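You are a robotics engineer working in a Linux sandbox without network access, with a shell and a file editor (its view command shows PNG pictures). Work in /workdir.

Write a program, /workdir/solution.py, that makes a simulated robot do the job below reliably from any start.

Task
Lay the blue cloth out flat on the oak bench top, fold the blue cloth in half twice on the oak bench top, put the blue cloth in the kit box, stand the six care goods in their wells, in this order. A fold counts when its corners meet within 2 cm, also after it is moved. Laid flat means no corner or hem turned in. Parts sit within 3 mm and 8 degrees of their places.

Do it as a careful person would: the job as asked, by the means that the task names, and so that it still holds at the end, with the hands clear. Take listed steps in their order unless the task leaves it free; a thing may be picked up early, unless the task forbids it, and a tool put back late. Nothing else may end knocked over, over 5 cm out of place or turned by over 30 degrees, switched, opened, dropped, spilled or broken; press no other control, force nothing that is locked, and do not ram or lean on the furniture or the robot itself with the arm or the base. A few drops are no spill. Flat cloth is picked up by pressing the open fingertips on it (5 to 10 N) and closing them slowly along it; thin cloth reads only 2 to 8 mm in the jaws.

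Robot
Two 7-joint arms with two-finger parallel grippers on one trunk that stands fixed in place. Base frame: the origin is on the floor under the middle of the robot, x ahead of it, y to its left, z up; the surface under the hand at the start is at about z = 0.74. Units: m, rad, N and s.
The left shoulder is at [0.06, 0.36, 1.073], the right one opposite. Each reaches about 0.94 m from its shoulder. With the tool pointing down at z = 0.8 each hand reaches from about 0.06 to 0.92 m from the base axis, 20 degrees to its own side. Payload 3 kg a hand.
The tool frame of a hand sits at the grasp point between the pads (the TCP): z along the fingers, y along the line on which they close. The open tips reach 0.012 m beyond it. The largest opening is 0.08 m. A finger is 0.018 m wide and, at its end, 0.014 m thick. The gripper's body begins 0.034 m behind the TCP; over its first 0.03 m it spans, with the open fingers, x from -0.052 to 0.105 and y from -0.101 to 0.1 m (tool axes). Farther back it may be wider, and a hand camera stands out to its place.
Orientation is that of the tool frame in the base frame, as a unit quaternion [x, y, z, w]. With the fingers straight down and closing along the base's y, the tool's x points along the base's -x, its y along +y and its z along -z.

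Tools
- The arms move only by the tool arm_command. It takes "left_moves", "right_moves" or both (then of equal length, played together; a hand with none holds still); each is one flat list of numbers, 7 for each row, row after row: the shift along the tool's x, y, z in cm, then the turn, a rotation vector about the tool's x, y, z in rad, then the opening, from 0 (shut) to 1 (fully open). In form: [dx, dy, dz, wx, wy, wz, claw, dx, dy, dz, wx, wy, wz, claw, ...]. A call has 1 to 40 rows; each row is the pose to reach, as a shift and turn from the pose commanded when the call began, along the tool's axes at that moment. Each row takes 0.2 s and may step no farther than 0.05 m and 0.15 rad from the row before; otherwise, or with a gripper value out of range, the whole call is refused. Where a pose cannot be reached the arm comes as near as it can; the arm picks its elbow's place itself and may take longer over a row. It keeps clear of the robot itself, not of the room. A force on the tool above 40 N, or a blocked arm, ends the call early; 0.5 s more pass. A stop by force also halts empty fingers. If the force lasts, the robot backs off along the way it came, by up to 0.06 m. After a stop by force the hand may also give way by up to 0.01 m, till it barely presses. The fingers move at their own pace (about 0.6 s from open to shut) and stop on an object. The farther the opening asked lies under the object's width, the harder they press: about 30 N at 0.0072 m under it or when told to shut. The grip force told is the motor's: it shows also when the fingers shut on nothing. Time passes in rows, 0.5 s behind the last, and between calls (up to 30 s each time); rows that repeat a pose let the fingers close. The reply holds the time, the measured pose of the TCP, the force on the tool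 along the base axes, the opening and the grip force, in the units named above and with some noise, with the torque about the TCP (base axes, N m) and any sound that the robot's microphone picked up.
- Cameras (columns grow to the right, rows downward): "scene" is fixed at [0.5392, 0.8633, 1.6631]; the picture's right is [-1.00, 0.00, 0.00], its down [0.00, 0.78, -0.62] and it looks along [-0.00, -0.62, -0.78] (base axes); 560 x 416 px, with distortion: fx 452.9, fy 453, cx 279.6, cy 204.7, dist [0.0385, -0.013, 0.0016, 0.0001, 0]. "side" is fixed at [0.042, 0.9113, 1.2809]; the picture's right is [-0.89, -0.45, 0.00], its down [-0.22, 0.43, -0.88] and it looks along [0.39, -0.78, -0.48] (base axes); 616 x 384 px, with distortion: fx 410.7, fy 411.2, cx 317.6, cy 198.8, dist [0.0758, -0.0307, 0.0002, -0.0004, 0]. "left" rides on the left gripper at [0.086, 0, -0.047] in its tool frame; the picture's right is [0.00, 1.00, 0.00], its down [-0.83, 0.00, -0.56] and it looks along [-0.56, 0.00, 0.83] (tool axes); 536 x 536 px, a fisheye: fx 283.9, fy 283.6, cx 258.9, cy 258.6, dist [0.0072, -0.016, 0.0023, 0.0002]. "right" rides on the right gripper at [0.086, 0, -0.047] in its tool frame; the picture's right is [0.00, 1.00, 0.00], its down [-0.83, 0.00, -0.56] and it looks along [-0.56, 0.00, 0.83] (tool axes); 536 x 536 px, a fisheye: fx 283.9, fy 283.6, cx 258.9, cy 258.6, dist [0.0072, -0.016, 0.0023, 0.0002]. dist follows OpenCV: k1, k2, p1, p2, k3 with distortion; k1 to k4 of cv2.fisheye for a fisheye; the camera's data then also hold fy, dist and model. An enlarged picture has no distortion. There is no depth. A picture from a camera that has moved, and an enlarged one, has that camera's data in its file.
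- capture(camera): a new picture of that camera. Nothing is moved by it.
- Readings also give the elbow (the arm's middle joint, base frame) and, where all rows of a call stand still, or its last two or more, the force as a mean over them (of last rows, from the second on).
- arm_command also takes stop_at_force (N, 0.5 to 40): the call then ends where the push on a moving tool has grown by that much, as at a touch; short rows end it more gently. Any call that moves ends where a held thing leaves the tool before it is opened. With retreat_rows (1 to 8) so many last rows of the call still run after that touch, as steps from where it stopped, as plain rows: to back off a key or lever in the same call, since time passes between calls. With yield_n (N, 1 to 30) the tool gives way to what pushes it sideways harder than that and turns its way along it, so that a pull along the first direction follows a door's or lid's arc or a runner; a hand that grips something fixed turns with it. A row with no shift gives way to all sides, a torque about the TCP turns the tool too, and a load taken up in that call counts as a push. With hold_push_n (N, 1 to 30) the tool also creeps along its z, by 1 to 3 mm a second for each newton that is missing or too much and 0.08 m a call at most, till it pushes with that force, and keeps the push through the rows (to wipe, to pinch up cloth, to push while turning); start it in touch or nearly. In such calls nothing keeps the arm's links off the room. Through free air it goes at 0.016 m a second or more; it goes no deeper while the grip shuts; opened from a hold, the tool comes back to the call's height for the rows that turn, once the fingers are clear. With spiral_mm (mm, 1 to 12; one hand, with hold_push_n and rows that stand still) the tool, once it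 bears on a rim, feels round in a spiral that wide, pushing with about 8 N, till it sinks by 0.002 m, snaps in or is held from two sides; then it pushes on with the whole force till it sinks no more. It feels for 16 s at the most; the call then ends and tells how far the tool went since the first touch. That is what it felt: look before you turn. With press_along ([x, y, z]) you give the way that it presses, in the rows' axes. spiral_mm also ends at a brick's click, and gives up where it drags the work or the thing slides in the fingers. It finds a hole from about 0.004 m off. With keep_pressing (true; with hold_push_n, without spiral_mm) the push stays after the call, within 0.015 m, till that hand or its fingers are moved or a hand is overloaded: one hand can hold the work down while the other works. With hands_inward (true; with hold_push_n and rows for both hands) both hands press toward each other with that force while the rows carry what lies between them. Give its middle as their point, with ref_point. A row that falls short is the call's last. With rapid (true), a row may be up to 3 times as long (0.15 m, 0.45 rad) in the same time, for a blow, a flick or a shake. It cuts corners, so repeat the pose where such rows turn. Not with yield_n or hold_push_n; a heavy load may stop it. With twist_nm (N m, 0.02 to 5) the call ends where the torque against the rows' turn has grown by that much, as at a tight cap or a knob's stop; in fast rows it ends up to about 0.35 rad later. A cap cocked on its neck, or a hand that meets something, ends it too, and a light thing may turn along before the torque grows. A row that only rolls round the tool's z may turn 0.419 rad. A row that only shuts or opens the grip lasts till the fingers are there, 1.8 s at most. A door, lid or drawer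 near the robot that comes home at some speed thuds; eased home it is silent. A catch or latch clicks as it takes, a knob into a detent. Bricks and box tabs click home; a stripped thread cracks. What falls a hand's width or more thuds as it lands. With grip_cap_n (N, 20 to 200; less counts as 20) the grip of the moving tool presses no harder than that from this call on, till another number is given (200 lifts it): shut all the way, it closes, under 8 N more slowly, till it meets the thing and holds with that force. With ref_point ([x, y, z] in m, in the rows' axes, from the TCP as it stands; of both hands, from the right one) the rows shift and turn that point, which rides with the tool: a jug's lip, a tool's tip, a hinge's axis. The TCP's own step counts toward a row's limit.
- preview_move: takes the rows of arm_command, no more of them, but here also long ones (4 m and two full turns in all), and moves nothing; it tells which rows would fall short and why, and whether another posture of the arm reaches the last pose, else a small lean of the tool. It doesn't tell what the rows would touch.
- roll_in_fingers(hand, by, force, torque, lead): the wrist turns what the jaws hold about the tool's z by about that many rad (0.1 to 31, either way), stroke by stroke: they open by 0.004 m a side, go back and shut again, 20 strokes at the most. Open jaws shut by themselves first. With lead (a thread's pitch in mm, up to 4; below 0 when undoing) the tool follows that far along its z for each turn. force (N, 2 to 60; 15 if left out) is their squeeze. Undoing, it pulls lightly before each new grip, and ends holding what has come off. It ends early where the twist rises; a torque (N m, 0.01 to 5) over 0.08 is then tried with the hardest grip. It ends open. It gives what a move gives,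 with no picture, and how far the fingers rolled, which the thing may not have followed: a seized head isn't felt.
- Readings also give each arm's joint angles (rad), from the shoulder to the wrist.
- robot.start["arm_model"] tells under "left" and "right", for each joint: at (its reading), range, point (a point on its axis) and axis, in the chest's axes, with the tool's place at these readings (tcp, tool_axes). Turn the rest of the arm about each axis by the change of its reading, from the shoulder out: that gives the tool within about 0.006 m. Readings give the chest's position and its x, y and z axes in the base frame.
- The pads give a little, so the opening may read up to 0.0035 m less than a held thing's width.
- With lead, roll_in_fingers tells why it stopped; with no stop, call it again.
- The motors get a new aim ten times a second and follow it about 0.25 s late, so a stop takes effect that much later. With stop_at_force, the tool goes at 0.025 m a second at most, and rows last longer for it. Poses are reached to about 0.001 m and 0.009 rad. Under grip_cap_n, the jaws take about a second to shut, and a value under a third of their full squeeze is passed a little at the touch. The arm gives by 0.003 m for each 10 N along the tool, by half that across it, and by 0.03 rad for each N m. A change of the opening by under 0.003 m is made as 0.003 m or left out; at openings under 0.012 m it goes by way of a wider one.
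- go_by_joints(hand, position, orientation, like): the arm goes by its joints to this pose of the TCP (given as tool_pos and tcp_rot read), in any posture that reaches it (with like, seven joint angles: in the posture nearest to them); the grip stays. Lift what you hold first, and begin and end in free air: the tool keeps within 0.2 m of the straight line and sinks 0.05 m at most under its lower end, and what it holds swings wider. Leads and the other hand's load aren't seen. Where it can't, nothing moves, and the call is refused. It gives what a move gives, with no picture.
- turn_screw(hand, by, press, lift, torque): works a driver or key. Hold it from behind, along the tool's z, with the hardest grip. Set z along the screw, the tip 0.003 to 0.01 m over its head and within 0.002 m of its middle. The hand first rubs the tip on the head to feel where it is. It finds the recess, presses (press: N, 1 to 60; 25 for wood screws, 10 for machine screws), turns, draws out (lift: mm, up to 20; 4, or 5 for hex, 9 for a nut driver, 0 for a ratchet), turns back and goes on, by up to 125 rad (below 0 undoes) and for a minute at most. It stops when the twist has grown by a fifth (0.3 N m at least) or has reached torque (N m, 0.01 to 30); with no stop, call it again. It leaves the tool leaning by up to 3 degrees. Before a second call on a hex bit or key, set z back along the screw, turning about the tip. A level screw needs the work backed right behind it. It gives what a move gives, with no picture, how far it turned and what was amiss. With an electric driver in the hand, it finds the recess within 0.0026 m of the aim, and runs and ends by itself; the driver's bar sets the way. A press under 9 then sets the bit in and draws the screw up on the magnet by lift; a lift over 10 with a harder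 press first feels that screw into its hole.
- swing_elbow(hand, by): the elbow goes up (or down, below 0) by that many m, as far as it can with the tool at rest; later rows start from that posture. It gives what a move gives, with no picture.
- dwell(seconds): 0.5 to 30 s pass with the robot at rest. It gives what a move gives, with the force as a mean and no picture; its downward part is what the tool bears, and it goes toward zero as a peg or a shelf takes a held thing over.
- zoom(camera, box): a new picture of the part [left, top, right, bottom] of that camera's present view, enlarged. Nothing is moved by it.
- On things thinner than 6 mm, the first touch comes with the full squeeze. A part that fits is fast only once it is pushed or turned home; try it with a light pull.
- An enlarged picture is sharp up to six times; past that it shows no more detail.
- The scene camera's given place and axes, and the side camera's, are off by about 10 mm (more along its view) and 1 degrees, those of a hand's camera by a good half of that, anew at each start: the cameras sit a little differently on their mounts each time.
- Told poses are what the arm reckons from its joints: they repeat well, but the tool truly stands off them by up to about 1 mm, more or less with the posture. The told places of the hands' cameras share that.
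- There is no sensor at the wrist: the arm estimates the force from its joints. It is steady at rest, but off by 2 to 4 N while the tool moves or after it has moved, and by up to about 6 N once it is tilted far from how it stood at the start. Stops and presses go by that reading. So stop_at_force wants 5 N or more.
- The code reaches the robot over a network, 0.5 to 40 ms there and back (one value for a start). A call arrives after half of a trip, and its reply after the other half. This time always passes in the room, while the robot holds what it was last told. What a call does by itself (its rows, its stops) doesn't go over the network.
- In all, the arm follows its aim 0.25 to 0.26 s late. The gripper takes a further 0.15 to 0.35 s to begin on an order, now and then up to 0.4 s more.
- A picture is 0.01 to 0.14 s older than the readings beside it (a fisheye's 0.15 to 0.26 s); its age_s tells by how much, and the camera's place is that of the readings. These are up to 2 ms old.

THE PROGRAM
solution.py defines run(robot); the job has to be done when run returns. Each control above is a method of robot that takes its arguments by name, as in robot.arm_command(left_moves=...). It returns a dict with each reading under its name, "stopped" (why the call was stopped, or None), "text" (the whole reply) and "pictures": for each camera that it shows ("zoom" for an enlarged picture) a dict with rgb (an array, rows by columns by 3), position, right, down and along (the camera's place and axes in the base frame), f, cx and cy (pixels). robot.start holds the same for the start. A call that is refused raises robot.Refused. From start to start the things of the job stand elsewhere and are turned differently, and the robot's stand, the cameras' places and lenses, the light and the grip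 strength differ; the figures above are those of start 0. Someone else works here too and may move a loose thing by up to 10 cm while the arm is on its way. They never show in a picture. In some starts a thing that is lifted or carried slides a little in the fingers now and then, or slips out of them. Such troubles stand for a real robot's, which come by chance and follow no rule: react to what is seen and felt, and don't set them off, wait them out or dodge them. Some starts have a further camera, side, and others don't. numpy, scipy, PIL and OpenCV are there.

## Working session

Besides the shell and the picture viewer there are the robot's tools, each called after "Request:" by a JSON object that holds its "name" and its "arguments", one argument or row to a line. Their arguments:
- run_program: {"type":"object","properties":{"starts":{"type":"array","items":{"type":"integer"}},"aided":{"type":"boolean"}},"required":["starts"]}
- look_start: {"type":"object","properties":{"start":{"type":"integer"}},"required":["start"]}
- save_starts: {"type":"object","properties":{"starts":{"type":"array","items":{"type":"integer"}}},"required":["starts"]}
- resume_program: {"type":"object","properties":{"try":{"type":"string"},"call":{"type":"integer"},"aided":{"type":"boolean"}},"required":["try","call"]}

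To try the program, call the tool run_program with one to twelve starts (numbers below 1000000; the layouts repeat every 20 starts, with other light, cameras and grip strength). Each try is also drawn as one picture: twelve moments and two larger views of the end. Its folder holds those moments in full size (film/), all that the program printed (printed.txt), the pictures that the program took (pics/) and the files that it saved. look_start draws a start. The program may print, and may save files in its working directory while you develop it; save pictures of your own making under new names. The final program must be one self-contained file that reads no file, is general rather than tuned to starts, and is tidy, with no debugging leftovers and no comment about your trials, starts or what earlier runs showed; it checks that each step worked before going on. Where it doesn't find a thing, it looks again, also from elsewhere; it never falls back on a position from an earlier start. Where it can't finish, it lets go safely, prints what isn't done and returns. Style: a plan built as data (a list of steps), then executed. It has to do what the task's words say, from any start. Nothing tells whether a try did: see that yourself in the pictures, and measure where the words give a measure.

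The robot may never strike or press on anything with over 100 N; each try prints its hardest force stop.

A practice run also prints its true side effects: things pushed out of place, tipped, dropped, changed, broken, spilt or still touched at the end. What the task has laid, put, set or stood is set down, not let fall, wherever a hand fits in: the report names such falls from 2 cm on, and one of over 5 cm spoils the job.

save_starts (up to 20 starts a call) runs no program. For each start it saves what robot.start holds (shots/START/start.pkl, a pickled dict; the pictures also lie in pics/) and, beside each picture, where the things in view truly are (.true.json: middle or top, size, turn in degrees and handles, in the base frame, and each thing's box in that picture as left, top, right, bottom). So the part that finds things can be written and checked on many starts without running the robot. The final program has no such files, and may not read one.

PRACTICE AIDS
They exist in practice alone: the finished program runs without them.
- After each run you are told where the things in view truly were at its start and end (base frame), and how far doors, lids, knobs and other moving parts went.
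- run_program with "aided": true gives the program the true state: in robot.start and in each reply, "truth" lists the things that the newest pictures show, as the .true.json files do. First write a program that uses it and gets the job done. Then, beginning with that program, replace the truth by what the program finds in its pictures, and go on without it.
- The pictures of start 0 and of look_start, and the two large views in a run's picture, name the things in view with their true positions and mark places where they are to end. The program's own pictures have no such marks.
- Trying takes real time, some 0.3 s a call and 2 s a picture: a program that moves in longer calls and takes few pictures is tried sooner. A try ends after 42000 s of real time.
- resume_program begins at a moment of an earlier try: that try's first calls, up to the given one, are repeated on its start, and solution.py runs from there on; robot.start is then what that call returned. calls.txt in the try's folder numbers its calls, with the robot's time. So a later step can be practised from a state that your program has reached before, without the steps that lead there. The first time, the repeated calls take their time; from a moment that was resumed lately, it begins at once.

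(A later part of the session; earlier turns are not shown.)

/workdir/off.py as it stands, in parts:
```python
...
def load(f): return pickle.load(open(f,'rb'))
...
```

```bash
cd /workdir && cat dev/hooks.py dev/res.py dev/full.py dev/fold.py; cat off.py mock.py kin.py lg.sh
```

```text
# ================= development hooks
import time as _time, pickle as _pickle
_T0=_time.time(); _N=[0,0]; _ARMS=[None]; TAG=['']
def log(*a):
    with open('log.txt','a') as f, np.printoptions(precision=4,suppress=True,linewidth=200): print(*a,file=f)
def truth(name):
    for t in _ARMS[0].readings.get('truth') or []:
        if t['name']==name: return t
_TR={}
_call=Arms.call
def _logged(self,control,**kw):
    _ARMS[0]=self
    try: r=_call(self,control,**kw)
    except Trouble as e:
        log('REFUSED',control,e); raise
    _N[0]+=1
    for t in r.get('truth') or []: _TR[t['name']]=t
    if control in('capture','zoom'):
        _N[1]+=1; cam=kw['camera']; c=truth('blue cloth')
        _pickle.dump({'pic':r['pictures'][cam if control=='capture' else 'zoom'],'cloth':c,'mount':self.mount.get(cam),'truth':r.get('truth'),'st':{k:v for k,v in self.readings.items() if k not in('pictures','text','truth')}},open(f'snap{_N[1]:03d}_{TAG[0]}_{cam}.pkl','wb'))
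        log(f'#{_N[0]} snap{_N[1]} {cam} {TAG[0]}',(c.get('own_corners'),c.get('lies_open'),c.get('top_z')) if c else '')
    else:
        hs=[h for h in HANDS if h+'_moves' in kw or kw.get('hand')==h]
        n=max([len(kw.get(h+'_moves',[]))//7 for h in HANDS])
        msg=f"#{_N[0]} {control if control!='arm_command' else ''} n={n} {({k:v for k,v in kw.items() if 'moves' not in k}) or ''} real={_time.time()-_T0:.0f} clk={r.get('clock')}"
        if control=='preview_move': msg+=' '+r['text']
        else:
            for h in hs: msg+=f" {h[0].upper()}={np.round(self.pose(h)[:6],4).tolist()} F={r.get(h+'_force')} o={r.get(h+'_opening')} g={r.get(h+'_gripper_force')}"
            if r.get('stopped'): msg+=' STOP '+str(r['stopped'])[:200]
            extra=[l for l in r['text'].split('\n') if any(w in l for w in('short','reach','sound','heard','limit','left the')) and not r.get('stopped')]
            if extra: msg+='\nTEXT '+' | '.join(extra)[:400]
        log(msg)
    return r
Arms.call=_logged
_STARTS={(0.6581,0.2306):0,(0.4804,0.0669):1,(0.483,0.0473):2,(0.5956,0.2632):3,(0.676,0.1743):4,(0.5148,0.1834):5,(0.4802,0.0689):6,(0.5914,0.1984):7,(0.4807,0.2654):8,(0.5423,0.1109):9,(0.6035,0.1539):10,(0.6719,0.0375):11,(0.5235,0.2892):12,(0.5981,0.2269):13,(0.5152,0.0684):14,(0.603,0.1384):15,(0.4085,-0.0387):16,(0.4698,0.2728):17,(0.6165,0.19):18,(0.4077,0.0501):19}
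def start_id(robot):
    p=np.array(robot.start['left_tool_pos'][:2]); return min(_STARTS.items(),key=lambda kv:np.linalg.norm(p-kv[0]))[1]
def thing(robot,name):
    return [t for t in robot.start['truth'] if t['name']==name][0]

def report(tag,s=None):
    t=_TR['blue cloth']; c=np.array(t['own_corners'])
    log('SHAPE',tag,*(('area',round(s.area/CLOTH_SIDE**2,3),'frame',np.int32(norm(np.array(s.sides))*1000),'miss',int(s.missing*1000),*((np.int32(s.spans(1)*1000),np.int32(s.spans(2)[:2]*1000)) if s.shows_four_corners() else ())) if s else ()),'| open',t['lies_open'],'top',t['top_z'],np.int32([1000*norm(c[i]-c[j]) for i,j in((0,1),(1,2),(2,3),(3,0),(0,2),(1,3))]),np.int32(np.round((c-c.mean(0))[:,:2]*1000)).tolist())
def rebuild(robot,base,gaps=None):
    import glob,re
    a=Arms(robot); room=Room(a); d=f'/workdir/runs/{base}'
    for h in HANDS: a.mount[h]=_pickle.load(open(sorted(glob.glob(f'{d}/snap*see*_{h}.pkl'))[-1],'rb'))['mount']
    l=[l for l in open(d+'/log.txt') if l.startswith('edges')][0]; v=np.array(list(map(float,re.findall(r'-?\d+\.\d*',l))))
    room.edges,room.bay,room.work=v[:4],v[4:6],v[6:8]; a.walls=(v[1]+.005,v[2]-.005)
    room.wells={g:room.bay+[0,-.145] for g in GOODS}
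    for f in sorted(glob.glob(f'{d}/snap*.pkl')):
        for t in _pickle.load(open(f,'rb'))['truth'] or []: _TR[t['name']]=t
    room.goods={g:np.array(_TR[g.name]['centre'][:2]) for g in GOODS}
    C=Cloth(a,room); C.shape=True
    a.asked_gap={h:a.gap(h) if a.gap(h)>.01 else 0.0 for h in HANDS}
    return a,room,C
def variant():
    import fcntl
    with open('/workdir/queue.txt','r+') as f:
        fcntl.flock(f,fcntl.LOCK_EX); L=f.read().strip().split('\n'); f.seek(0); f.truncate(); f.write('\n'.join(L[1:]))
    log('VARIANT',L[0]); return eval('dict('+L[0]+')')
V={}
def hang(arms,poses,start,way):
    arms.look(list(poses)[-1])
    if 'blue cloth' in _TR:
        c=np.array(_TR['blue cloth']['own_corners']); log('hang',np.int32(np.c_[turned(c[:,:2]-start,-heading(way)),c[:,2]-BENCH_Z-.17]*1000).tolist())
_survey=Room.survey
def _s(self):
    _survey(self); log('edges',self.edges,'bay',self.bay,'work',self.work)
Room.survey=_s
def topple(robot):
    a=Arms(robot); room=Room(a); room.survey(); G=Goods(a,room); R='right'; rng=np.random.default_rng(start_id(robot))
    order=sorted(GOODS,key=lambda g:-room.goods[g][1])
    for k,g in enumerate(order):
        TAG[0]='top'; G.take(g); xy=np.array([room.work[0]-.08+.11*(k%3),.10-.11*(k//3)]); yaw=middle_yaw(R,xy)+rng.uniform(-1.2,1.2)
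        p=pitched(xy,BENCH_Z+.07,yaw,.75,0.); a.travel({R:p}); a.set_gap([R],.07); a.go({R:[shifted(a.pose(R),(0,0),.06)]}); a.call('dwell',seconds=2)
        TAG[0]='lying'; a.travel({R:view_pose(xy,yaw,.25)},rest=1); a.look(R); xy=np.array(_TR[g.name]['centre'][:2]); room.goods[g]=xy
        a.travel({R:view_pose(xy,yaw,.17)},rest=1); a.look(R); log('LYING',_TR[g.name])
    log('CALL',_N[0])
_run=run
def run(robot):
    sid=start_id(robot); V.update(gather=sid%2,once=1)
    if sid in(7,12): return topple(robot)
    _run(robot)
    for g in GOODS: t=_TR[g.name]; log('END',g.name,t['centre'],t.get('tilt'))
def fold(self,centre,across,pair_end,facing,end,gap,force=7,sweep=.13,low=.105,wipe=True):
    arms=self.arms; turn=wrap(pair_end-heading(across)); width=norm(across); way=unit(facing)
    found=self.pinch_pair([(centre+SIDE[h]*across/2,heading(across),gap) for h in HANDS])
    if not found: raise Trouble('no pair')
    poses=found[1]; log('FOLD',[np.array(p) for p in poses.values()],turn)
    self.pinch(poses,force=force)
    top=BENCH_Z+.165; start=end-way*(sweep+.12)
    arms.go(self.carry(poses,[(centre,top,0,width)]+[(centre+(start-centre)*k,top,turn*k,width) for k in(.33,.67,1)]),step=.025,rest=2)
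    self.check_hold(HANDS)
    arms.look('left'); c=np.array(_TR['blue cloth']['own_corners']); log('hang',np.int32(np.c_[turned(c[:,:2]-start,-facing),c[:,2]-top]*1000).tolist())
    arms.go(self.carry(poses,[(start,BENCH_Z+.15,turn,width),(end-.12*way,BENCH_Z+low,turn,width),(end-.015*way,TOUCH_Z+.012,turn,width),(end,TOUCH_Z+.003,turn,width)]),step=.025)
    if wipe: self.slip_off(HANDS,way)
    else:
        arms.set_gap(HANDS,.02); arms.go({h:[within_reach(h,shifted(arms.pose(h),SIDE[h]*.03*unit(pair_end),.08))] for h in HANDS},step=.02)
    self.spine=(end,facing)
def midline(s):
    c=np.array([v.xy for v in s.corners]); m=(c+np.roll(c,-1,0))/2
    across=max((m[0]-m[2],m[1]-m[3]),key=lambda d:abs(d[1])); return c.mean(0),across*np.sign(across[1])*(1-.044/norm(across))
def drag(self,lift=.055,back=.012,ahead=.04,tip=.003):
    arms,room=self.arms,self.room; R='right'; xy,facing=self.spine; way=unit(facing); gap=back+ahead
    pose=min((p for c,p in self.pinch_poses(R,xy+way*(ahead-back)/2,facing+np.pi/2,gap)),key=lambda p:abs(pitch_of(p))+.01*abs(p.yaw))
    pose=pose._replace(z=BENCH_Z+TIP+tip); self.come_down({R:pose})
    arms.go({R:[shifted(pose,(xy-xy_of(pose))*k)._replace(gap=gap*(1-k)) for k in np.linspace(0,1,7)]},rest=3); log('regrip',arms.gap(R)); arms.look(R)
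    self.check_hold([R]); pose=arms.pose(R); into=unit(room.box_heading()); turn=wrap(room.box_heading()-facing)
    at=lambda d,z,k=1:Pose(*(room.bay+into*d),z,pose.yaw+turn*k,0,0,0.)
    z=BENCH_Z+TIP+lift
    arms.go({R:[shifted(pose,way*.03,.015),at(-.17,z),at(-.06,z)]},step=.02); arms.look(R); arms.call('capture',camera='scene')
    arms.go({R:[at(-.01,z),at(.04,BENCH_Z+TIP+.016),at(.052,BENCH_Z+TIP+.011)]},step=.02)
    arms.set_gap([R],.018); arms.go({R:[shifted(arms.pose(R),(0,0),.1)]},step=.02)
def strip_line(s,toward):
    c=np.array([v.xy for v in s.corners]); m=(c+np.roll(c,-1,0))/2
    across=min((m[0]-m[2],m[1]-m[3]),key=norm); return c.mean(0),across*np.sign(across@toward)
def fold_one(self,centre,across,facing,end,gap,force=7,sweep=.16,low=.095,stroke=0,roll=0):
    arms=self.arms; R='right'; way=unit(facing); turn=wrap(facing+np.pi/2-heading(across),0,np.pi)
    pose=self.pinch_poses(R,centre,heading(across),gap)[0][1]; log('FOLD1',np.array(pose),turn)
    self.pinch({R:pose},force=force); top=BENCH_Z+.165; start=end-way*(sweep+.12)
    at=lambda xy,z,k=1:within_reach(R,Pose(*xy,z,pose.yaw+turn*k,0,0,0.))
    arms.go({R:[at(centre,top,0),at(start,top)]},step=.025,rest=2)
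    arms.look(R); c=np.array(_TR['blue cloth']['own_corners']); log('hang',np.int32(np.c_[turned(c[:,:2]-start,-facing),c[:,2]-top]*1000).tolist())
    lean=lambda p,k:p._replace(lean_x=p.lean_x-way[0]*k,lean_y=p.lean_y-way[1]*k)
    if roll:
        h=BENCH_Z+.103*np.sin(roll)-.034*np.cos(roll)+.012
        arms.go({R:[at(start,BENCH_Z+.15),lean(at(end-.12*way,BENCH_Z+low),roll),lean(at(end-.02*way,h),roll),lean(at(end,h),roll)]},step=.025)
        arms.set_gap([R],.016); arms.go({R:[shifted(arms.pose(R),way*.02,.005),shifted(arms.pose(R),way*.05,.05)]},step=.015); self.spine=(end,facing); return
    arms.go({R:[at(start,BENCH_Z+.15),at(end-.12*way,BENCH_Z+low),at(end-.015*way,TOUCH_Z+.012),at(end,TOUCH_Z+.003)]},step=.025)
    arms.set_gap([R],.02)
    if stroke:
        arms.move({R:[shifted(arms.pose(R),way*stroke)]},step=.003,lead=7,hold_push_n=4)
    arms.go({R:[shifted(arms.pose(R),(0,0),.08)]},step=.02); self.spine=(end,facing)
def drag2(self,s,deep=.022,gap=.034,force=6,lift=.055,last=.062):
    arms,room=self.arms,self.room; R='right'; into=unit(room.box_heading())
    c=np.array([v.xy for v in s.corners]); a,b=c[np.argsort(-c@into)[:2]]; way=unit(wrap(heading(a-b)+np.pi/2,heading(into),np.pi))
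    edge=s.points[np.abs(cross(s.points-(a+b)/2,way))<.01]; edge=edge[np.argmax(edge@way)]; line=(a+b)/2+way*((edge-(a+b)/2)@way-deep)
    pose=self.pinch_poses(R,line+way*gap/2,heading(way)+np.pi/2,gap)[0][1]
    self.pinch({R:pose._replace(z=pose.z+.004)},{R:-way*gap/2},force); arms.look(R)
    pose=arms.pose(R); turn=wrap(heading(into)-heading(way))
    at=lambda d,z,k=1:Pose(*(room.bay+into*d),z,pose.yaw+turn*k,0,0,0.)
    z=BENCH_Z+TIP+lift
    arms.go({R:[shifted(pose,way*.03,.005),at(-.17,z),at(-.06,z),at(-.02,z),at(.045,BENCH_Z+TIP+.016),at(last,BENCH_Z+TIP+.011)]},step=.02)
    arms.set_gap([R],.024); arms.go({R:[shifted(arms.pose(R),(0,0),.1)]},step=.02)
def gather(self,poses,force=9,narrow=.028,up=.016):
    arms=self.arms; self.come_down(poses)
    arms.move({h:[p] for h,p in poses.items()},rest=5,hold_push_n=force)
    arms.move({h:[p._replace(z=arms.pose(h).z,gap=g) for g in np.linspace(p.gap,narrow,4)] for h,p in poses.items()},lead=2,rest=5,hold_push_n=force)
    arms.move({h:[shifted(arms.pose(h),(0,0),up)] for h in poses},step=.006,rest=1)
    arms.set_gap(poses,0.); log('gathered',{h:arms.gap(h) for h in poses})
def fold_g(self,centre,across,facing,end,gap=.08,sweep=.16,low=.105,rel=.02,zend=.003,**g):
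    arms=self.arms; R='right'; way=unit(facing); turn=wrap(facing+np.pi/2-heading(across),0,np.pi)
    pose=self.pinch_poses(R,centre,heading(across),gap)[0][1]; log('FOLD1',np.array(pose),turn)
    gather(self,{R:pose},**g); top=BENCH_Z+.17; start=end-way*(sweep+.13)
    at=lambda xy,z,k=1:within_reach(R,Pose(*xy,z,pose.yaw+turn*k,0,0,0.))
    arms.go({R:[at(centre,top,0),at(start,top)]},step=.025,rest=2)
    arms.look(R); c=np.array(_TR['blue cloth']['own_corners']); log('hang',arms.gap(R),np.int32(np.c_[turned(c[:,:2]-start,-facing),c[:,2]-top]*1000).tolist())
    arms.go({R:[at(start,BENCH_Z+.16),at(end-.13*way,BENCH_Z+low),at(end-.015*way,TOUCH_Z+.012),at(end,TOUCH_Z+zend)]},step=.025)
    arms.set_gap([R],rel)
    arms.go({R:[shifted(arms.pose(R),(0,0),.08)]},step=.02); self.spine=(end,facing)
import pickle,glob,sys,numpy as np,cv2,types
from PIL import Image
np.set_printoptions(precision=2,suppress=True,linewidth=200)
S=types.ModuleType('S'); exec(compile(''.join(open(f).read() for f in sorted(glob.glob('src/*.py'))),'src','exec'),S.__dict__)
def load(f): return pickle.load(open(f,'rb'))
def snaps(run,pat): return [load(f) for f in sorted(glob.glob(f'{run}/snap*{pat}*.pkl'))]
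def runs(n): return sorted(glob.glob(f'runs/{n:03d}_start*'),key=lambda r:int(r.split('start')[1]))
def true(sid): 
    return {t['name']:t for t in __import__('json').load(open(glob.glob(f'shots/{sid%20}/pics/*scene.true.json')[0]))['things']}
def grid(ims,cols,out='v/s.png'):
    h=max(i.shape[0] for i in ims);w=max(i.shape[1] for i in ims); W=np.zeros((-(-len(ims)//cols)*h,cols*w,3),np.uint8)
    for k,i in enumerate(ims):
        i=np.clip(i,0,255).astype(np.uint8)
        if i.ndim==2: i=np.dstack([i]*3)
        W[k//cols*h:k//cols*h+i.shape[0],k%cols*w:k%cols*w+i.shape[1]]=i
    Image.fromarray(W).save(out)
from off import *
from scipy.spatial.transform import Rotation as Rot
S.log=lambda *a:None; S.report=lambda *a:None; S.hang=lambda *a:None; S.V={'gather':1}
class Robot:
    class Refused(Exception): pass
    def __init__(s):
        s.start={}; s.bad=[]; s.rows=0
        for h in S.HANDS:
            p=S.parked(h); s.start.update({h+'_tool_pos':list(p[:3]),h+'_tcp_rot':[0,1,0,0],h+'_opening':.08,h+'_force':[0,0,0],h+'_joint angles':[0]*7})
        s.st=dict(s.start)
    def arm_command(s,**k):
        for h in S.HANDS:
            if h+'_moves' not in k: continue
            r=np.array(k[h+'_moves']).reshape(-1,7); R=Rot.from_quat(s.st[h+'_tcp_rot']); p=np.array(s.st[h+'_tool_pos']); s.rows+=len(r)
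            d=np.diff(np.r_[np.zeros((1,7)),r],axis=0); assert len(r)<=40 and S.norm(d[:,:3]).max()<=5 and S.norm(d[:,3:6]).max()<=.15,(d,)
            if 'stop_at_force' in k: r=r[:1]
            for q in r:
                s.st.update({h+'_tool_pos':list(p+R.apply(q[:3]/100)),h+'_tcp_rot':(R*Rot.from_rotvec(q[3:6])).as_quat().tolist(),h+'_opening':max(q[6]*.08,.002)})
                s.arms.readings.update(s.st); P=s.arms.pose(h); w=S.norm(S.wrist_of(h,P))
                if not S.in_reach(h,P): s.bad.append((s.tag,h,np.round(P[:4],2).tolist(),round(w,3)))
        return dict(s.st,stopped=None)
def rect(c,a,b,ang=0,cut=0):
    P=[(-a/2,-b/2),(a/2,-b/2)]+([(a/2,b/2-cut),(a/2-cut,b/2)] if cut else [(a/2,b/2)])+[(-a/2,b/2)]
    return S.Shape(S.turned(np.array(P),ang)+c)
def world(sid):
    T=true(sid); R=Robot(); a=S.Arms(R); R.arms=a; room=S.Room(a); b=np.array(T['oak bench top'].get('top',T['oak bench top'].get('centre'))[:2])
    room.edges=np.array([b[0]-.35,b[0]+.35,b[1]-.6,b[1]+.6]); a.walls=(room.edges[1]+.005,room.edges[2]-.005)
    k=T['kit box']; room.bay=np.array(k.get('top',k.get('centre'))[:2]); room.wells={g:room.bay+[0,-.145] for g in S.GOODS}
    room.work=np.array([max(room.edges[0]+.045,.385)+.1425,max(room.bay[1]+.091+.055+.1425,.08)])
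    room.goods={g:np.array(T[g.name]['centre'][:2]) for g in S.GOODS if g.name in T}
    room.moved=[g for g,xy in room.goods.items() if room.in_cloths_way(xy)]
    for g in room.moved: room.goods[g]=S.Goods(a,room).free_spot(g)
    room.look_at_box=lambda:None
    return R,a,room
if __name__=='__main__':
  for sid in range(20):
    try: R,a,room=world(sid)
    except KeyError as e: print(sid,'no',e); continue
    C=S.Cloth(a,room); Sp=S.Spreader(C); F=S.Folder(C); w=room.work; nxt=[None]
    def see(around=None): C.shape=nxt[0]; return nxt[0]
    C.see=see; end=np.array([room.bay[0],max(room.bay[1]+.171,0)])
    ops=[('sm1',lambda:Sp.improve(rect(w,.275,.275)),None),('sm2',lambda:Sp.improve(rect(w,.275,.275)),None),('flip',lambda:Sp.improve(rect(w,.28,.28,0,.02)),None),('lay',lambda:Sp.improve(rect(w,.28,.28,3.1,.04)),None),
         ('towbox',lambda:Sp.tow(rect(room.bay,.14,.14)),None),('towmid',lambda:Sp.tow(rect(w,.14,.14)),None),
         ('f1',lambda:(setattr(C,'shape',rect(w,.283,.283,.05)),F.fold_first()),rect(w-[.015,0],.144,.286)),('f2',F.fold_second,rect(end+[0,.07],.146,.146)),('stow',F.stow,rect(room.bay,.146,.146))]
    out=[]
    for tag,f,n in ops:
        R.tag=tag; nxt[0]=n
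        try: f()
        except S.Trouble as e: out.append((tag,str(e)))
    worst={}
    for t,h,p,wd in R.bad: worst[t,h]=(p,wd)
    print(sid,room.bay,w,len(room.moved),out,worst)
import numpy as np,pickle
from scipy.spatial.transform import Rotation as Rot
from scipy.optimize import least_squares
st=pickle.load(open('shots/0/start.pkl','rb')); M=st['arm_model']; CH=np.array([0,0,1.073])
def fk(h,q):
    m=M[h]; R=np.eye(3); t=np.zeros(3); pts=[]
    for a,p,q0,qi in zip(m['axis'],m['point'],m['at'],q):
        pts.append(R@np.array(p)+t+CH)
        r=Rot.from_rotvec(np.array(a)/np.linalg.norm(a)*(qi-q0)).as_matrix()
        t=t+R@(np.array(p)-r@np.array(p)); R=R@r
    return R@np.array(m['tcp'])+t+CH, Rot.from_matrix(R@np.array(m['tool_axes']).T), pts
def down(yaw=0., pitch=0., roll=0.):
    return Rot.from_euler('z',yaw)*Rot.from_euler('y',-pitch)*Rot.from_euler('x',roll)*Rot.from_quat([0,1,0,0])
def ik(h,p,R,q0=None):
    m=M[h]; lo,hi=np.array(m['range']).T; q0=np.array(m['at']) if q0 is None else q0
    def f(q):
        P,Q,_=fk(h,q); return np.r_[(P-p)*10,(Q*R.inv()).as_rotvec()*2,(q-q0)*.01,q[2]*.02]
    r=least_squares(f,np.clip(q0,lo+.01,hi-.01),bounds=(lo,hi)); P,Q,pts=fk(h,r.x)
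    return r.x,np.linalg.norm(P-p),(Q*R.inv()).magnitude(),pts
if __name__=='__main__':
    np.set_printoptions(precision=2,suppress=True)
    for pitch in(0,.3,.5,.7,.9):
        for r in np.arange(.74,1.,.01):
            q,e,a,_=ik('right',np.array([.06+r,-.36,.755]),down(0,pitch))
            if e>.001 or q[3]<.55: print('pitch',pitch,'reach',round(r-.01,2),q);break
    for z in(.98,1.1,1.25,1.4):
      for r in(.65,.72,.8):
        for pitch in(1.2,1.57):
            q,e,a,pts=ik('right',np.array([.06+r,-.36,z]),down(0,pitch)); print(z,r,pitch,q,round(e,3),round(a,2),pts[3])
#!/bin/sh
# lg.sh RUN START : non-call lines of a log
grep -v '^#\|^left_\|^right_\|^left\|^righ' runs/$1_start$2/log.txt | sed 's/np.float64//g; s/Pose(.*yaw=(\(.\{5\}\).*lean_x=(\(.\{5\}\).*lean_y=(\(.\{5\}\).*gap[^)]*)/yaw \1 \2 \3/' | cut -c1-${3:-170}
```

```bash
cd /workdir && for s in $(ls -d runs/037_start* | sed 's/.*start//'); do echo "== $s"; grep -h '^SHAPE f[12]\|^SHAPE box\|^hang' runs/037_start$s/log.txt | sed 's/np.float64//g' | cut -c1-210; done; grep -n "def " dev/g_cloth_008.txt | tr '\n' ' '
```

```text
== 20
hang [[-7, -143, -138], [17, -136, -135], [0, 143, -142], [-12, 140, -141]]
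SHAPE f1 area 0.494 frame [144 288] miss 3 | open 0.49 top 0.755 [  5 284   5 284 287 281] [[1, 144], [-3, 140], [-1, -144], [4, -140]]
hang [[-26, 67, -132], [-4, 63, -132], [1, 61, -145], [15, 64, -139]]
SHAPE f2 area 0.248 frame [144 145] miss 6 | open 0.25 top 0.763 [ 6  4 13 15  6 10] [[0, 4], [-1, 0], [-1, 4], [4, -9]]
SHAPE box area 0.25 frame [146 147] miss 10 | open 0.24 top 0.767 [10 12  9  9  5  4] [[-1, 1], [2, -5], [-2, 6], [1, -1]]
== 21
hang [[1, 114, -167], [-12, 86, -68], [-13, -133, -106], [46, -107, -116]]
SHAPE f1 area 0.46 frame [162 278] miss 44 | open 0.46 top 0.768 [ 97 242  59 235 267 193] [[58, -126], [-36, -102], [9, 136], [-30, 92]]
hang [[14, 78, -122], [25, 0, -91], [-44, 57, -134], [4, 50, -144]]
SHAPE f2 area 0.292 frame [162 177] miss 31 | open 0.28 top 0.77 [82 91 25 31 41 85] [[26, -8], [-51, -36], [12, 24], [12, 20]]
== 22
hang [[-3, -141, -139], [15, 138, -129], [-32, 146, -123], [-6, -136, -139]]
SHAPE f1 area 0.479 frame [143 292] miss 12 | open 0.48 top 0.765 [287   4 286   3 289 284] [[2, 145], [-4, -142], [0, -144], [1, 142]]
hang [[-22, 64, -144], [-19, 62, -143], [-6, 70, -136], [-31, 60, -136]]
SHAPE f2 area 0.264 frame [148 150] miss 8 | open 0.27 top 0.759 [ 1 11 14  4 11  3] [[0, 2], [-1, 2], [6, -7], [-4, 2]]
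SHAPE box area 0.268 frame [149 151] miss 6 | open 0.26 top 0.761 [ 2 12 15  4 12  4] [[0, 3], [-2, 2], [6, -7], [-4, 4]]
== 23
hang [[19, 127, -130], [17, -133, -95], [-10, -119, -163], [-30, 135, -121]]
SHAPE f1 area 0.523 frame [169 296] miss 34 | open 0.51 top 0.775 [266  73 259  26 256 269] [[-1, -129], [-34, 135], [37, 125], [-1, -130]]
hang [[8, 33, -136], [-18, -5, -126], [-15, 21, -123], [18, 41, -136]]
SHAPE f2 area 0.248 frame [153 157] miss 33 | open 0.24 top 0.776 [45 38 23  7 17 47] [[14, 1], [-31, -2], [3, -1], [16, 1]]
SHAPE box area 0.266 frame [152 163] miss 23 | open 0.26 top 0.775 [37 34 30 15 16 45] [[7, -6], [-23, 14], [-4, -7], [20, -1]]
== 24
hang [[-5, 142, -141], [1, 140, -138], [0, -142, -142], [-11, -138, -139]]
SHAPE f1 area 0.505 frame [145 289] miss 5 | open 0.49 top 0.755 [  7 287   5 284 287 284] [[4, -143], [-2, -143], [-2, 144], [2, 141]]
hang [[15, 67, -117], [4, 61, -120], [-15, 65, -143], [-15, 74, -132]]
SHAPE f2 area 0.277 frame [150 159] miss 11 | open 0.27 top 0.762 [13 27  3 32 35 25] [[3, -19], [-7, -10], [2, 16], [4, 13]]
SHAPE box area 0.288 frame [153 166] miss 20 | open 0.28 top 0.77 [12 27 13 19 32 17] [[0, -15], [-9, -7], [3, 17], [5, 4]]
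== 25
hang [[-4, -141, -137], [7, 141, -135], [7, 142, -134], [-14, -141, -138]]
SHAPE f1 area 0.478 frame [144 286] miss 11 | open 0.48 top 0.762 [285   4 285   3 283 287] [[-2, 142], [-1, -144], [1, -142], [1, 144]]
hang [[-10, 67, -138], [-1, 64, -144], [6, 71, -131], [-16, 71, -134]]
SHAPE f2 area 0.26 frame [146 152] miss 10 | open 0.26 top 0.762 [ 6 25 19  2 18  6] [[-2, 2], [-7, 6], [9, -13], [-1, 4]]
SHAPE box area 0.268 frame [147 159] miss 14 | open 0.27 top 0.762 [ 9 25 18  3 17  8] [[-3, 0], [-9, 6], [13, -7], [-2, 3]]
== 27
hang [[4, -144, -139], [20, 134, -132], [-2, 144, -142], [-10, -139, -136]]
SHAPE f1 area 0.505 frame [145 292] miss 6 | open 0.52 top 0.754 [286   8 287   8 292 281] [[-2, 146], [-3, -140], [2, -146], [2, 141]]
hang [[-20, 64, -143], [-17, 63, -134], [15, 77, -129], [-37, 54, -133]]
SHAPE f2 area 0.267 frame [149 158] miss 16 | open 0.27 top 0.76 [ 5 26 32  5 30  6] [[-4, 8], [-4, 3], [16, -14], [-8, 5]]
SHAPE box area 0.272 frame [151 161] miss 17 | open 0.26 top 0.775 [ 3 24 19 14 26 12] [[-5, 8], [-6, 5], [12, -8], [-2, -6]]
== 28
== 32
hang [[36, -74, -103], [0, 0, -123], [-11, -24, -146], [-29, -55, -109]]
SHAPE f2 area 0.228 frame [143 163] miss 36 | open 0.23 top 0.774 [80 36 21 50 70 42] [[-36, -33], [36, 2], [7, 23], [-6, 7]]
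== 33
hang [[11, -151, -123], [-7, 131, -136], [-19, 145, -129], [-7, -135, -150]]
SHAPE f1 area 0.52 frame [156 304] miss 20 | open 0.52 top 0.758 [287  16 285  40 302 270] [[-13, 152], [-4, -135], [-6, -150], [23, 134]]
hang [[-14, 42, -153], [4, 51, -147], [30, 57, -137], [-28, 63, -134]]
SHAPE f2 area 0.282 frame [158 158] miss 17 | open 0.28 top 0.772 [ 6 35 14 28 41 22] [[-16, 11], [-12, 6], [18, -13], [9, -3]]
SHAPE box area 0.299 frame [163 166] miss 22 | open 0.29 top 0.772 [ 5 40  9 36 44 31] [[-18, 11], [-14, 9], [20, -12], [12, -9]]
== 36
hang [[3, -142, -138], [10, 140, -137], [-17, 140, -135], [-13, -143, -137]]
SHAPE f1 area 0.474 frame [144 291] miss 13 | open 0.47 top 0.763 [283   4 285   5 283 285] [[1, 141], [-1, -142], [0, -142], [1, 143]]
hang [[-4, 61, -141], [-4, 60, -142], [23, 63, -134], [-19, 61, -138]]
SHAPE f2 area 0.256 frame [149 152] miss 19 | open 0.26 top 0.77 [ 6 23 19  6 17  7] [[-2, 2], [-8, 5], [10, -10], [-2, 5]]
SHAPE box area 0.26 frame [147 159] miss 16 | open 0.26 top 0.77 [ 6 21 18  5 15  5] [[-1, 0], [-6, 4], [11, -9], [-2, 4]]
== 37
hang [[1, -140, -134], [20, 135, -133], [-19, 143, -133], [-12, -140, -136]]
SHAPE f1 area 0.483 frame [145 288] miss 12 | open 0.48 top 0.76 [282   4 284   7 280 286] [[0, 139], [-1, -143], [2, -140], [0, 144]]
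hang [[2, 62, -132], [-16, 39, -158], [40, 45, -136], [-7, 64, -131]]
SHAPE f2 area 0.271 frame [156 164] miss 23 | open 0.27 top 0.773 [38 55 18  6 16 38] [[4, -5], [-25, 21], [16, -16], [6, -2]]
SHAPE box area 0.287 frame [158 173] miss 27 | open 0.28 top 0.771 [41 53 12  5 11 42] [[6, -4], [-27, 18], [15, -11], [8, -5]]
13:    def __init__(self, arms, room): 18:    def outline_in(self, view, grain=0.001): 30:    def see(self): 47:    def pinch_poses(self, hand, xy, ridge, gap, swings=(0,)): 56:    def pinch_pair(self, spots, swings=(0,), turn=0.0): 66:    def pinch(self, poses, give=0.0): 82:    def check_hold(self, hands): 86:    def smooth_off(self, hands, gap, give=0.0): 99:    def carry(self, poses, stations): 111:    def spot_at(self, vertex): 115:    def best_pair(self, shape): 132:    def tow(self, shape): 147:    def stretch_and_lay(self, shape, poses): 170:    def is_flat(self, shape): 175:    def slip_off(self, hands, way): 182:    def fold_across(self, shape, gap=PINCH_GAP): 200:    def hang_and_lay(self, pose, end, way, drop): 212:    def fold_along(self, shape, gap=0.06): 223:    def stow(self, shape, gap=0.05): 
```

```bash
cd /workdir && cat runs/03[67]_start*/log.txt | grep -o 'STOP.*' | sed 's/[0-9.]\+/N/g' | sort | uniq -c | sort -rn | head -20 | cut -c1-260; grep -l swing_elbow runs/*/log.txt | head -3; grep -h go_by_joints runs/037*/log.txt | head -3 | cut -c1-250; python3 -c "
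import pickle;M=pickle.load(open('shots/0/start.pkl','rb'))['arm_model'];print(M['left']['range'],M['right']['range'])"; grep -h '^edges' runs/037*/log.txt | cut -c1-120; python3 -c "import mujoco" 2>&1 | tail -1; nproc
```

```text
    104 STOP stopped in row N (right hand): the force on the tool changed by as much as was asked; the commanded pose now lies on the row's line, as far along as the tool got
     95 STOP stopped in row N (left hand): the force on the tool changed by as much as was asked; the commanded pose now lies on the row's line, as far along as the tool got
     12 STOP stopped in row N (right hand): it sank and bears again, or is held from two sides; the commanded pose is now the measured one
      9 STOP stopped in row N (right hand): the held thing left the tool; the commanded pose is now the measured one
      6 STOP stopped in row N (right hand): the force on the tool passed its limit at N N (the readings are from after the stop); the commanded pose is now the measured one
      4 STOP stopped in row N (right hand): the arm was blocked; the commanded pose is now the measured one
      3 STOP stopped in row N (right hand): the arm was blocked (forearm on something outside); the commanded pose is now the measured one
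      3 STOP stopped in row N (left hand): the force on the tool passed its limit at N N (the readings are from after the stop); the commanded pose is now the measured one
      2 STOP stopped in row N (right hand): the arm was blocked (forearm on the other arm); the commanded pose is now the measured one
      1 STOP stopped in row N (left hand): the held thing left the tool; the commanded pose is now the measured one
      1 STOP stopped in row N (left hand): the arm was blocked (forearm on the other arm); the commanded pose is now the measured one
#126 go_by_joints n=0 {'hand': 'left', 'position': [0.42, 0.4, 1.05], 'like': [0.443, 0.017, 0.086, 2.257, -0.002, 0.867, 0.532], 'orientation': [0.0, 1.0, 0.0, 0.0]} real=1404 clk=242.8 L=[0.4196, 0.4001, 1.0501, 0.0, -0.002, 0.0] F=[0.0, 0.2, -0.2]
#261 go_by_joints n=0 {'hand': 'left', 'position': [0.42, 0.4, 1.05], 'like': [0.429, -0.017, 0.159, 2.332, 0.003, 0.826, 0.586], 'orientation': [0.0, 1.0, 0.0, 0.0]} real=3625 clk=568.1 L=[0.4196, 0.4002, 1.0496, -0.002, 0.004, 0.004] F=[1.9, -0.8, 
#56 go_by_joints n=0 {'hand': 'right', 'position': [0.42, -0.4, 1.05], 'like': [0.007, -0.442, 0.058, 2.515, 0.028, 1.068, 0.045], 'orientation': [0.0, 1.0, 0.0, 0.0]} real=287 clk=99.7 R=[0.42, -0.4004, 1.0501, 0.002, -0.002, 0.002] F=[-1.4, -0.4, 0
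[[-2.86234, 2.86234], [-1.72788, 1.72788], [-2.86234, 2.86234], [0.10472, 3.03687], [-2.86234, 2.86234], [-0.57596, 3.12414], [-3.64774, 2.07694]] [[-2.86234, 2.86234], [-1.72788, 1.72788], [-2.86234, 2.86234], [0.10472, 3.03687], [-2.86234, 2.86234], [-0.57596, 3.12414], [-3.64774, 2.07694]]
edges [ 0.3411  1.0394 -0.6387  0.5584] bay [ 0.6039 -0.2178] work [0.5286 0.08  ]
edges [ 0.3888  1.0896 -0.742   0.4602] bay [ 0.6528 -0.3206] work [0.5763 0.08  ]
edges [ 0.239   0.9412 -0.6897  0.5098] bay [ 0.5046 -0.2675] work [0.5275 0.08  ]
edges [ 0.3404  1.0383 -0.5884  0.609 ] bay [ 0.6041 -0.1678] work [0.5279 0.1207]
edges [ 0.3893  1.0899 -0.6918  0.5106] bay [ 0.6537 -0.2701] work [0.5768 0.08  ]
edges [ 0.2914  0.9874 -0.5393  0.6588] bay [ 0.554  -0.1196] work [0.5275 0.1689]
edges [ 0.2402  0.9373 -0.6887  0.5085] bay [ 0.5043 -0.2699] work [0.5275 0.08  ]
edges [ 0.1818  0.892  -0.5376  0.6674] bay [ 0.4525 -0.1176] work [0.5275 0.1709]
edges [ 0.4388  1.1398 -0.5908  0.6111] bay [ 0.7013 -0.1697] work [0.6263 0.1188]
edges [ 0.4397  1.1406 -0.6428  0.5617] bay [ 0.7034 -0.2196] work [0.6272 0.08  ]
edges [ 0.2907  0.9891 -0.7913  0.4087] bay [ 0.5552 -0.3692] work [0.5275 0.08  ]
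edges [ 0.2908  0.987  -0.5382  0.6576] bay [ 0.5534 -0.1182] work [0.5275 0.1703]
2
```

```bash
cd /workdir && cat t14.py t15.py t17.py t18.py; for s in 20 22 24 25 27 33 36 37; do echo "$s: $(grep -h '^LAY\|^TOW\|^SMOOTH\|^TROUBLE' runs/037_start$s/log.txt | cut -c1-5 | tr '\n' ',')  $(grep -h 'real=' runs/037_start$s/log.txt | tail -1 | grep -o 'real=[0-9]* clk=[0-9]*')"; done
```

```text
from off import *
# t14.py cols size run/start[:n,n] ... : all (or the numbered) snaps; 'see' snaps and the last one as plans with true corners
cols=int(sys.argv[1]); N=int(sys.argv[2]); ims=[]
for a in sys.argv[3:]:
    r,_,ns=a.partition(':'); run=f'runs/{r.replace("/","_start")}'
    for f in sorted(glob.glob(run+'/snap*.pkl')):
        name=f.split('/')[-1][4:-4]; n=int(name[:3])
        if ns and str(n) not in ns.split(','): continue
        if not ns and 'see' in name and name.endswith('left'): continue
        d=load(f); rgb=np.asarray(d['pic']['rgb'])
        if 'see' in name and d['cloth'] and d['mount'] is not None:
            v=S.View(d['pic'],d['mount']); c=np.array(d['cloth']['own_corners']); k=np.array(d['cloth']['corners'])[:,:2]; m=(k.max(0)+k.min(0))/2
            half=max(.12,(k.max(0)-k.min(0)).max()/2+.025); g=2*half/N
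            p=np.ascontiguousarray(np.clip(v.plan(m-half,m+half,.744,g)[::-1,::-1]*1.25,0,255).astype(np.uint8))[:N,:N].copy()
            U=lambda q:(int(N-(q[1]-m[1]+half)/g),int(N-(q[0]-m[0]+half)/g))
            for j,q in enumerate(c): cv2.circle(p,U(q),2,(255,0,0),-1); cv2.putText(p,f'{j}',(U(q)[0]+3,U(q)[1]-3),0,.38,(160,0,0),1)
        elif name.endswith(('scene','side')):
            P=d['pic']; q=np.array(d['cloth']['centre'] if d['cloth'] else d['st']['right_tool_pos'])-P['position']; z=q@P['along']
            u,w=int(P['cx']+P['f']*q@P['right']/z),int(P['cy']+P['f']*q@P['down']/z)
            p=cv2.resize(np.pad(rgb,((200,200),(200,200),(0,0)))[w+115:w+285,u+115:u+285],(N,N),interpolation=cv2.INTER_CUBIC)
        else: p=cv2.resize(rgb,(N,N),interpolation=cv2.INTER_AREA)
        cv2.putText(p,f'{r}:{name}',(4,14),0,.42,(255,255,0),1); ims.append(p)
grid(ims,cols)
from off import *
# t15.py cols size run/start[:n,n] ... : raw pictures, plus true corners
cols=int(sys.argv[1]); N=int(sys.argv[2]); ims=[]
for a in sys.argv[3:]:
    r,_,ns=a.partition(':'); run=f'runs/{r.replace("/","_start")}'
    for f in sorted(glob.glob(run+'/snap*.pkl')):
        name=f.split('/')[-1][4:-4]; n=int(name[:3])
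        if ns and str(n) not in ns.split(','): continue
        d=load(f); p=np.ascontiguousarray(d['pic']['rgb']).copy()
        if d['cloth'] and d['mount'] is not None:
            v=S.View(d['pic'],d['mount'])
            for u in v.pixels(np.array(d['cloth']['own_corners'])): cv2.circle(p,(int(u[0]),int(u[1])),2,(255,0,0),-1)
        p=cv2.resize(p,(N,N),interpolation=cv2.INTER_AREA); cv2.putText(p,f'{r}:{name}',(4,14),0,.42,(255,255,0),1); ims.append(p)
grid(ims,cols)
from off import *
import re
def room_of(run):
    l=[l for l in open(run+'/log.txt') if l.startswith('edges')][0]; v=np.array(list(map(float,re.findall(r'-?\d+\.\d*',l))))
    r=S.Room(None); r.edges,r.bay,r.work=v[:4],v[4:6],v[6:8]; r.wells={g:r.bay+[0,-.145] for g in S.GOODS}; return r
if __name__=='__main__':
  for a in sys.argv[1:]:
    r,_,ns=a.partition(':'); run=f'runs/{r.replace("/","_start")}'; C=S.Cloth(None,room_of(run))
    for n in ns.split(','):
        d=load(glob.glob(f'{run}/snap{int(n):03d}*')[0]); s=C.outline_in(S.View(d['pic'],d['mount'])); c=np.array(d['cloth']['own_corners'])
        out=[]
        for t in s.tips():
            k=np.argmin(S.norm(c[:,:2]-t.xy)); out.append(f"{k}: short {t.short*1000:4.1f} true {(t.xy-c[k,:2])@t.outward*1000:4.1f} z {(c[k,2]-.74)*1000:2.0f}")
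        print(r,n,f'{s.area/.285**2:.3f}',d['cloth']['lies_open'],d['cloth']['top_z'],' | '.join(sorted(out)))
from off import *
# colour statistics on the band of each good, and on oak
G={g.name:g for g in S.GOODS}; st={g:[] for g in G}; oak=[]
for run in runs(37)+runs(8)+runs(6):
    fs=sorted(glob.glob(run+'/snap*.pkl')); fs=[f for f in fs if 'lay-' not in f][9::2][:45]
    for f in fs:
        d=load(f)
        if d.get('mount') is None or not d.get('truth'): continue
        v=S.View(d['pic'],d['mount']); hsv=cv2.cvtColor(v.colour,cv2.COLOR_RGB2HSV)
        for t in d['truth']:
            if t['name'] in G and t['tilt']<3 and abs(t['foot_top_z'][0]-.74)<.002:
                g=G[t['name']]; c=np.array(t['centre']); to=v.origin-c; h=to[:2]/np.linalg.norm(to[:2])
                if np.linalg.norm(to[:2])/to[2]<.45 or np.linalg.norm(to)>.4: continue
                u=v.pixels(np.r_[c[:2]+h*g.width*.4,.74+.014])
                if np.linalg.norm(u-v.centre)<230 and u[1]<330: st[g.name].append(hsv[int(u[1]+.5),int(u[0]+.5)])
        p=hsv[60:330:6,100:440:6].reshape(-1,3); p=p[(p[:,0]>20)&(p[:,0]<50)&(p[:,1]>.25)]; oak.append(p)
for g,a in st.items():
    a=np.array(a); a[:,0]=S.wrap(a[:,0],np.mean(G[g].hues),360); print(g,len(a),'hue',np.percentile(a[:,0],[2,10,50,90,98]),'sat',np.percentile(a[:,1],[2,10,50,90]),'val',np.percentile(a[:,2],[2,50]))
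a=np.vstack(oak); print('oak hue',np.percentile(a[:,0],[.1,1,50,99,99.9]),'sat',np.percentile(a[:,1],[50,90,99,99.7,99.9]))
for h in (34,36,38,40,42): print(h,[round(1e4*np.mean((a[:,0]>h)&(a[:,1]>s)),1) for s in (.55,.62,.68,.74)])
20: TOW F,LAY F,LAY F,LAY F,SMOOT,SMOOT,  real=2341 clk=474
22: LAY F,LAY F,SMOOT,SMOOT,  real=3210 clk=716
24: LAY F,LAY F,LAY F,LAY F,LAY F,SMOOT,LAY F,LAY F,LAY T,LAY F,SMOOT,SMOOT,  real=3670 clk=665
25: TOW F,LAY F,LAY F,SMOOT,SMOOT,  real=2527 clk=457
27: LAY F,LAY F,LAY F,LAY F,LAY F,SMOOT,SMOOT,  real=3201 clk=707
33: TOW F,LAY F,LAY F,SMOOT,LAY F,LAY F,LAY F,LAY F,LAY F,SMOOT,SMOOT,SMOOT,SMOOT,LAY F,SMOOT,SMOOT,  real=4348 clk=785
36: LAY F,LAY F,SMOOT,SMOOT,  real=2895 clk=628
37: TOW F,LAY F,LAY F,TROUB,TOW F,LAY F,SMOOT,SMOOT,  real=3143 clk=746
```

```bash
cd /workdir && sed -i "s/if d.get('mount') is None or not d.get('truth'): continue/if d.get('mount') is None or not d.get('truth') or 'dist' not in d['pic'] or len(d['pic']['dist'])!=4: continue/" t18.py && time python3 t18.py; ls runs/037_start36/ | grep stand | head -14 | tr '\n' ' '; python3 - <<E
import pickle,glob
d=pickle.load(open(sorted(glob.glob('/workdir/runs/037_start36/snap*'))[-1],'rb'))
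for t in d['truth']:
    if 'brush' in t['name'] or 'bottle' in t['name']: print(t)
E
```

```text
pink polish jar 88 hue [348.6  350.36 356.81 363.68 365.04] sat [0.36 0.37 0.4  0.46] val [ 81.99 130.28]
green silk reel 82 hue [104.96 126.28 132.83 136.9  138.73] sat [0.39 0.46 0.5  0.53] val [58.79 83.92]
purple pearl vial 95 hue [276.77 281.03 290.64 311.27 318.22] sat [0.37 0.4  0.45 0.51] val [62.35 87.61]
yellow wax stick 142 hue [40.39 41.41 44.15 46.55 47.36] sat [0.74 0.77 0.8  0.83] val [ 94.49 126.05]
red dusting brush 106 hue [ 5.91  7.06  8.97 12.75 29.33] sat [0.46 0.73 0.79 0.83] val [59.41 93.97]
teal wash bottle 109 hue [146.27 157.26 168.33 175.82 177.93] sat [0.29 0.41 0.5  0.59] val [63.94 82.35]
oak hue [23.7  29.66 33.29 38.01 46.37] sat [0.42 0.46 0.5  0.67 0.79]
34 [np.float64(35.2), np.float64(30.9), np.float64(27.0), np.float64(21.7)]
36 [np.float64(34.5), np.float64(30.5), np.float64(26.7), np.float64(21.4)]
38 [np.float64(33.6), np.float64(30.3), np.float64(26.6), np.float64(21.4)]
40 [np.float64(31.4), np.float64(29.2), np.float64(26.1), np.float64(21.2)]
42 [np.float64(26.8), np.float64(25.7), np.float64(23.7), np.float64(19.7)]
snap025_see_stand-pink-well_right.pkl snap026_see_stand-pink-well_right.pkl snap027_see_stand-pink-well_right.pkl snap028_see_stand-pink-well_right.pkl snap029_see_stand-pink-well_right.pkl snap030_see_stand-pink-well_right.pkl snap031_see_stand-pink-well_right.pkl snap032_see_stand-pink-well_right.pkl snap033_see_stand-pink-well_right.pkl snap034_see_stand-pink-well_right.pkl snap035_see_stand-pink-well_right.pkl snap036_see_stand-pink-well_right.pkl snap037_see_stand-pink-well_right.pkl snap038_see_stand-pink-well_right.pkl {'name': 'teal wash bottle', 'centre': [0.615, -0.486, 0.779], 'size': [0.031, 0.031, 0.07],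 'yaw': -144.0, 'tilt': 0, 'foot_top_z': [0.744, 0.814]}
{'name': 'red dusting brush', 'centre': [0.614, -0.538, 0.772], 'size': [0.014, 0.014, 0.057], 'yaw': 50.0, 'tilt': 0, 'foot_top_z': [0.744, 0.801]}
real	0m34.484s
user	0m14.135s
sys	0m3.287s
```

```bash
cd /workdir && ls runs/037_start22/ | grep 'stand\|check' | sed 's/snap//; s/_see_stand-//; s/-well_right.pkl//' | tr '\n' ' '; python3 t15.py 4 400 037/22:$(ls runs/037_start22/ | grep 'stand-red' | head -8 | cut -c5-7 | sed 's/^0//' | tr '\n' ',')
```

```text
044pink 045pink 046pink 047pink 048pink 049pink 050pink 051pink 052pink 053green 054green 055green 056green 057green 058green 059green 060green 061green 062purple 063purple 064purple 065purple 066purple 067purple 068purple 069purple 070purple 071purple 072purple 073purple 074yellow 075yellow 076yellow 077yellow 078yellow 079yellow 080yellow 081yellow 082yellow 083yellow 084yellow 085yellow 086yellow 087yellow 088yellow 089yellow 090yellow 091yellow 092yellow 093yellow 094yellow 095yellow 096yellow 097yellow 098yellow 099yellow 100yellow 101red 102red 103red 104red 105red 106red 107red 108red 109red 110red 111red 112red 113red 114red 115red 116red 117red 118red 119red 120red 121red 122red 123red 124red 125red 126red 127red 128red 129teal 130teal 131teal 132teal 133teal 134teal 135_see_check-box-box_right.pkl 
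```

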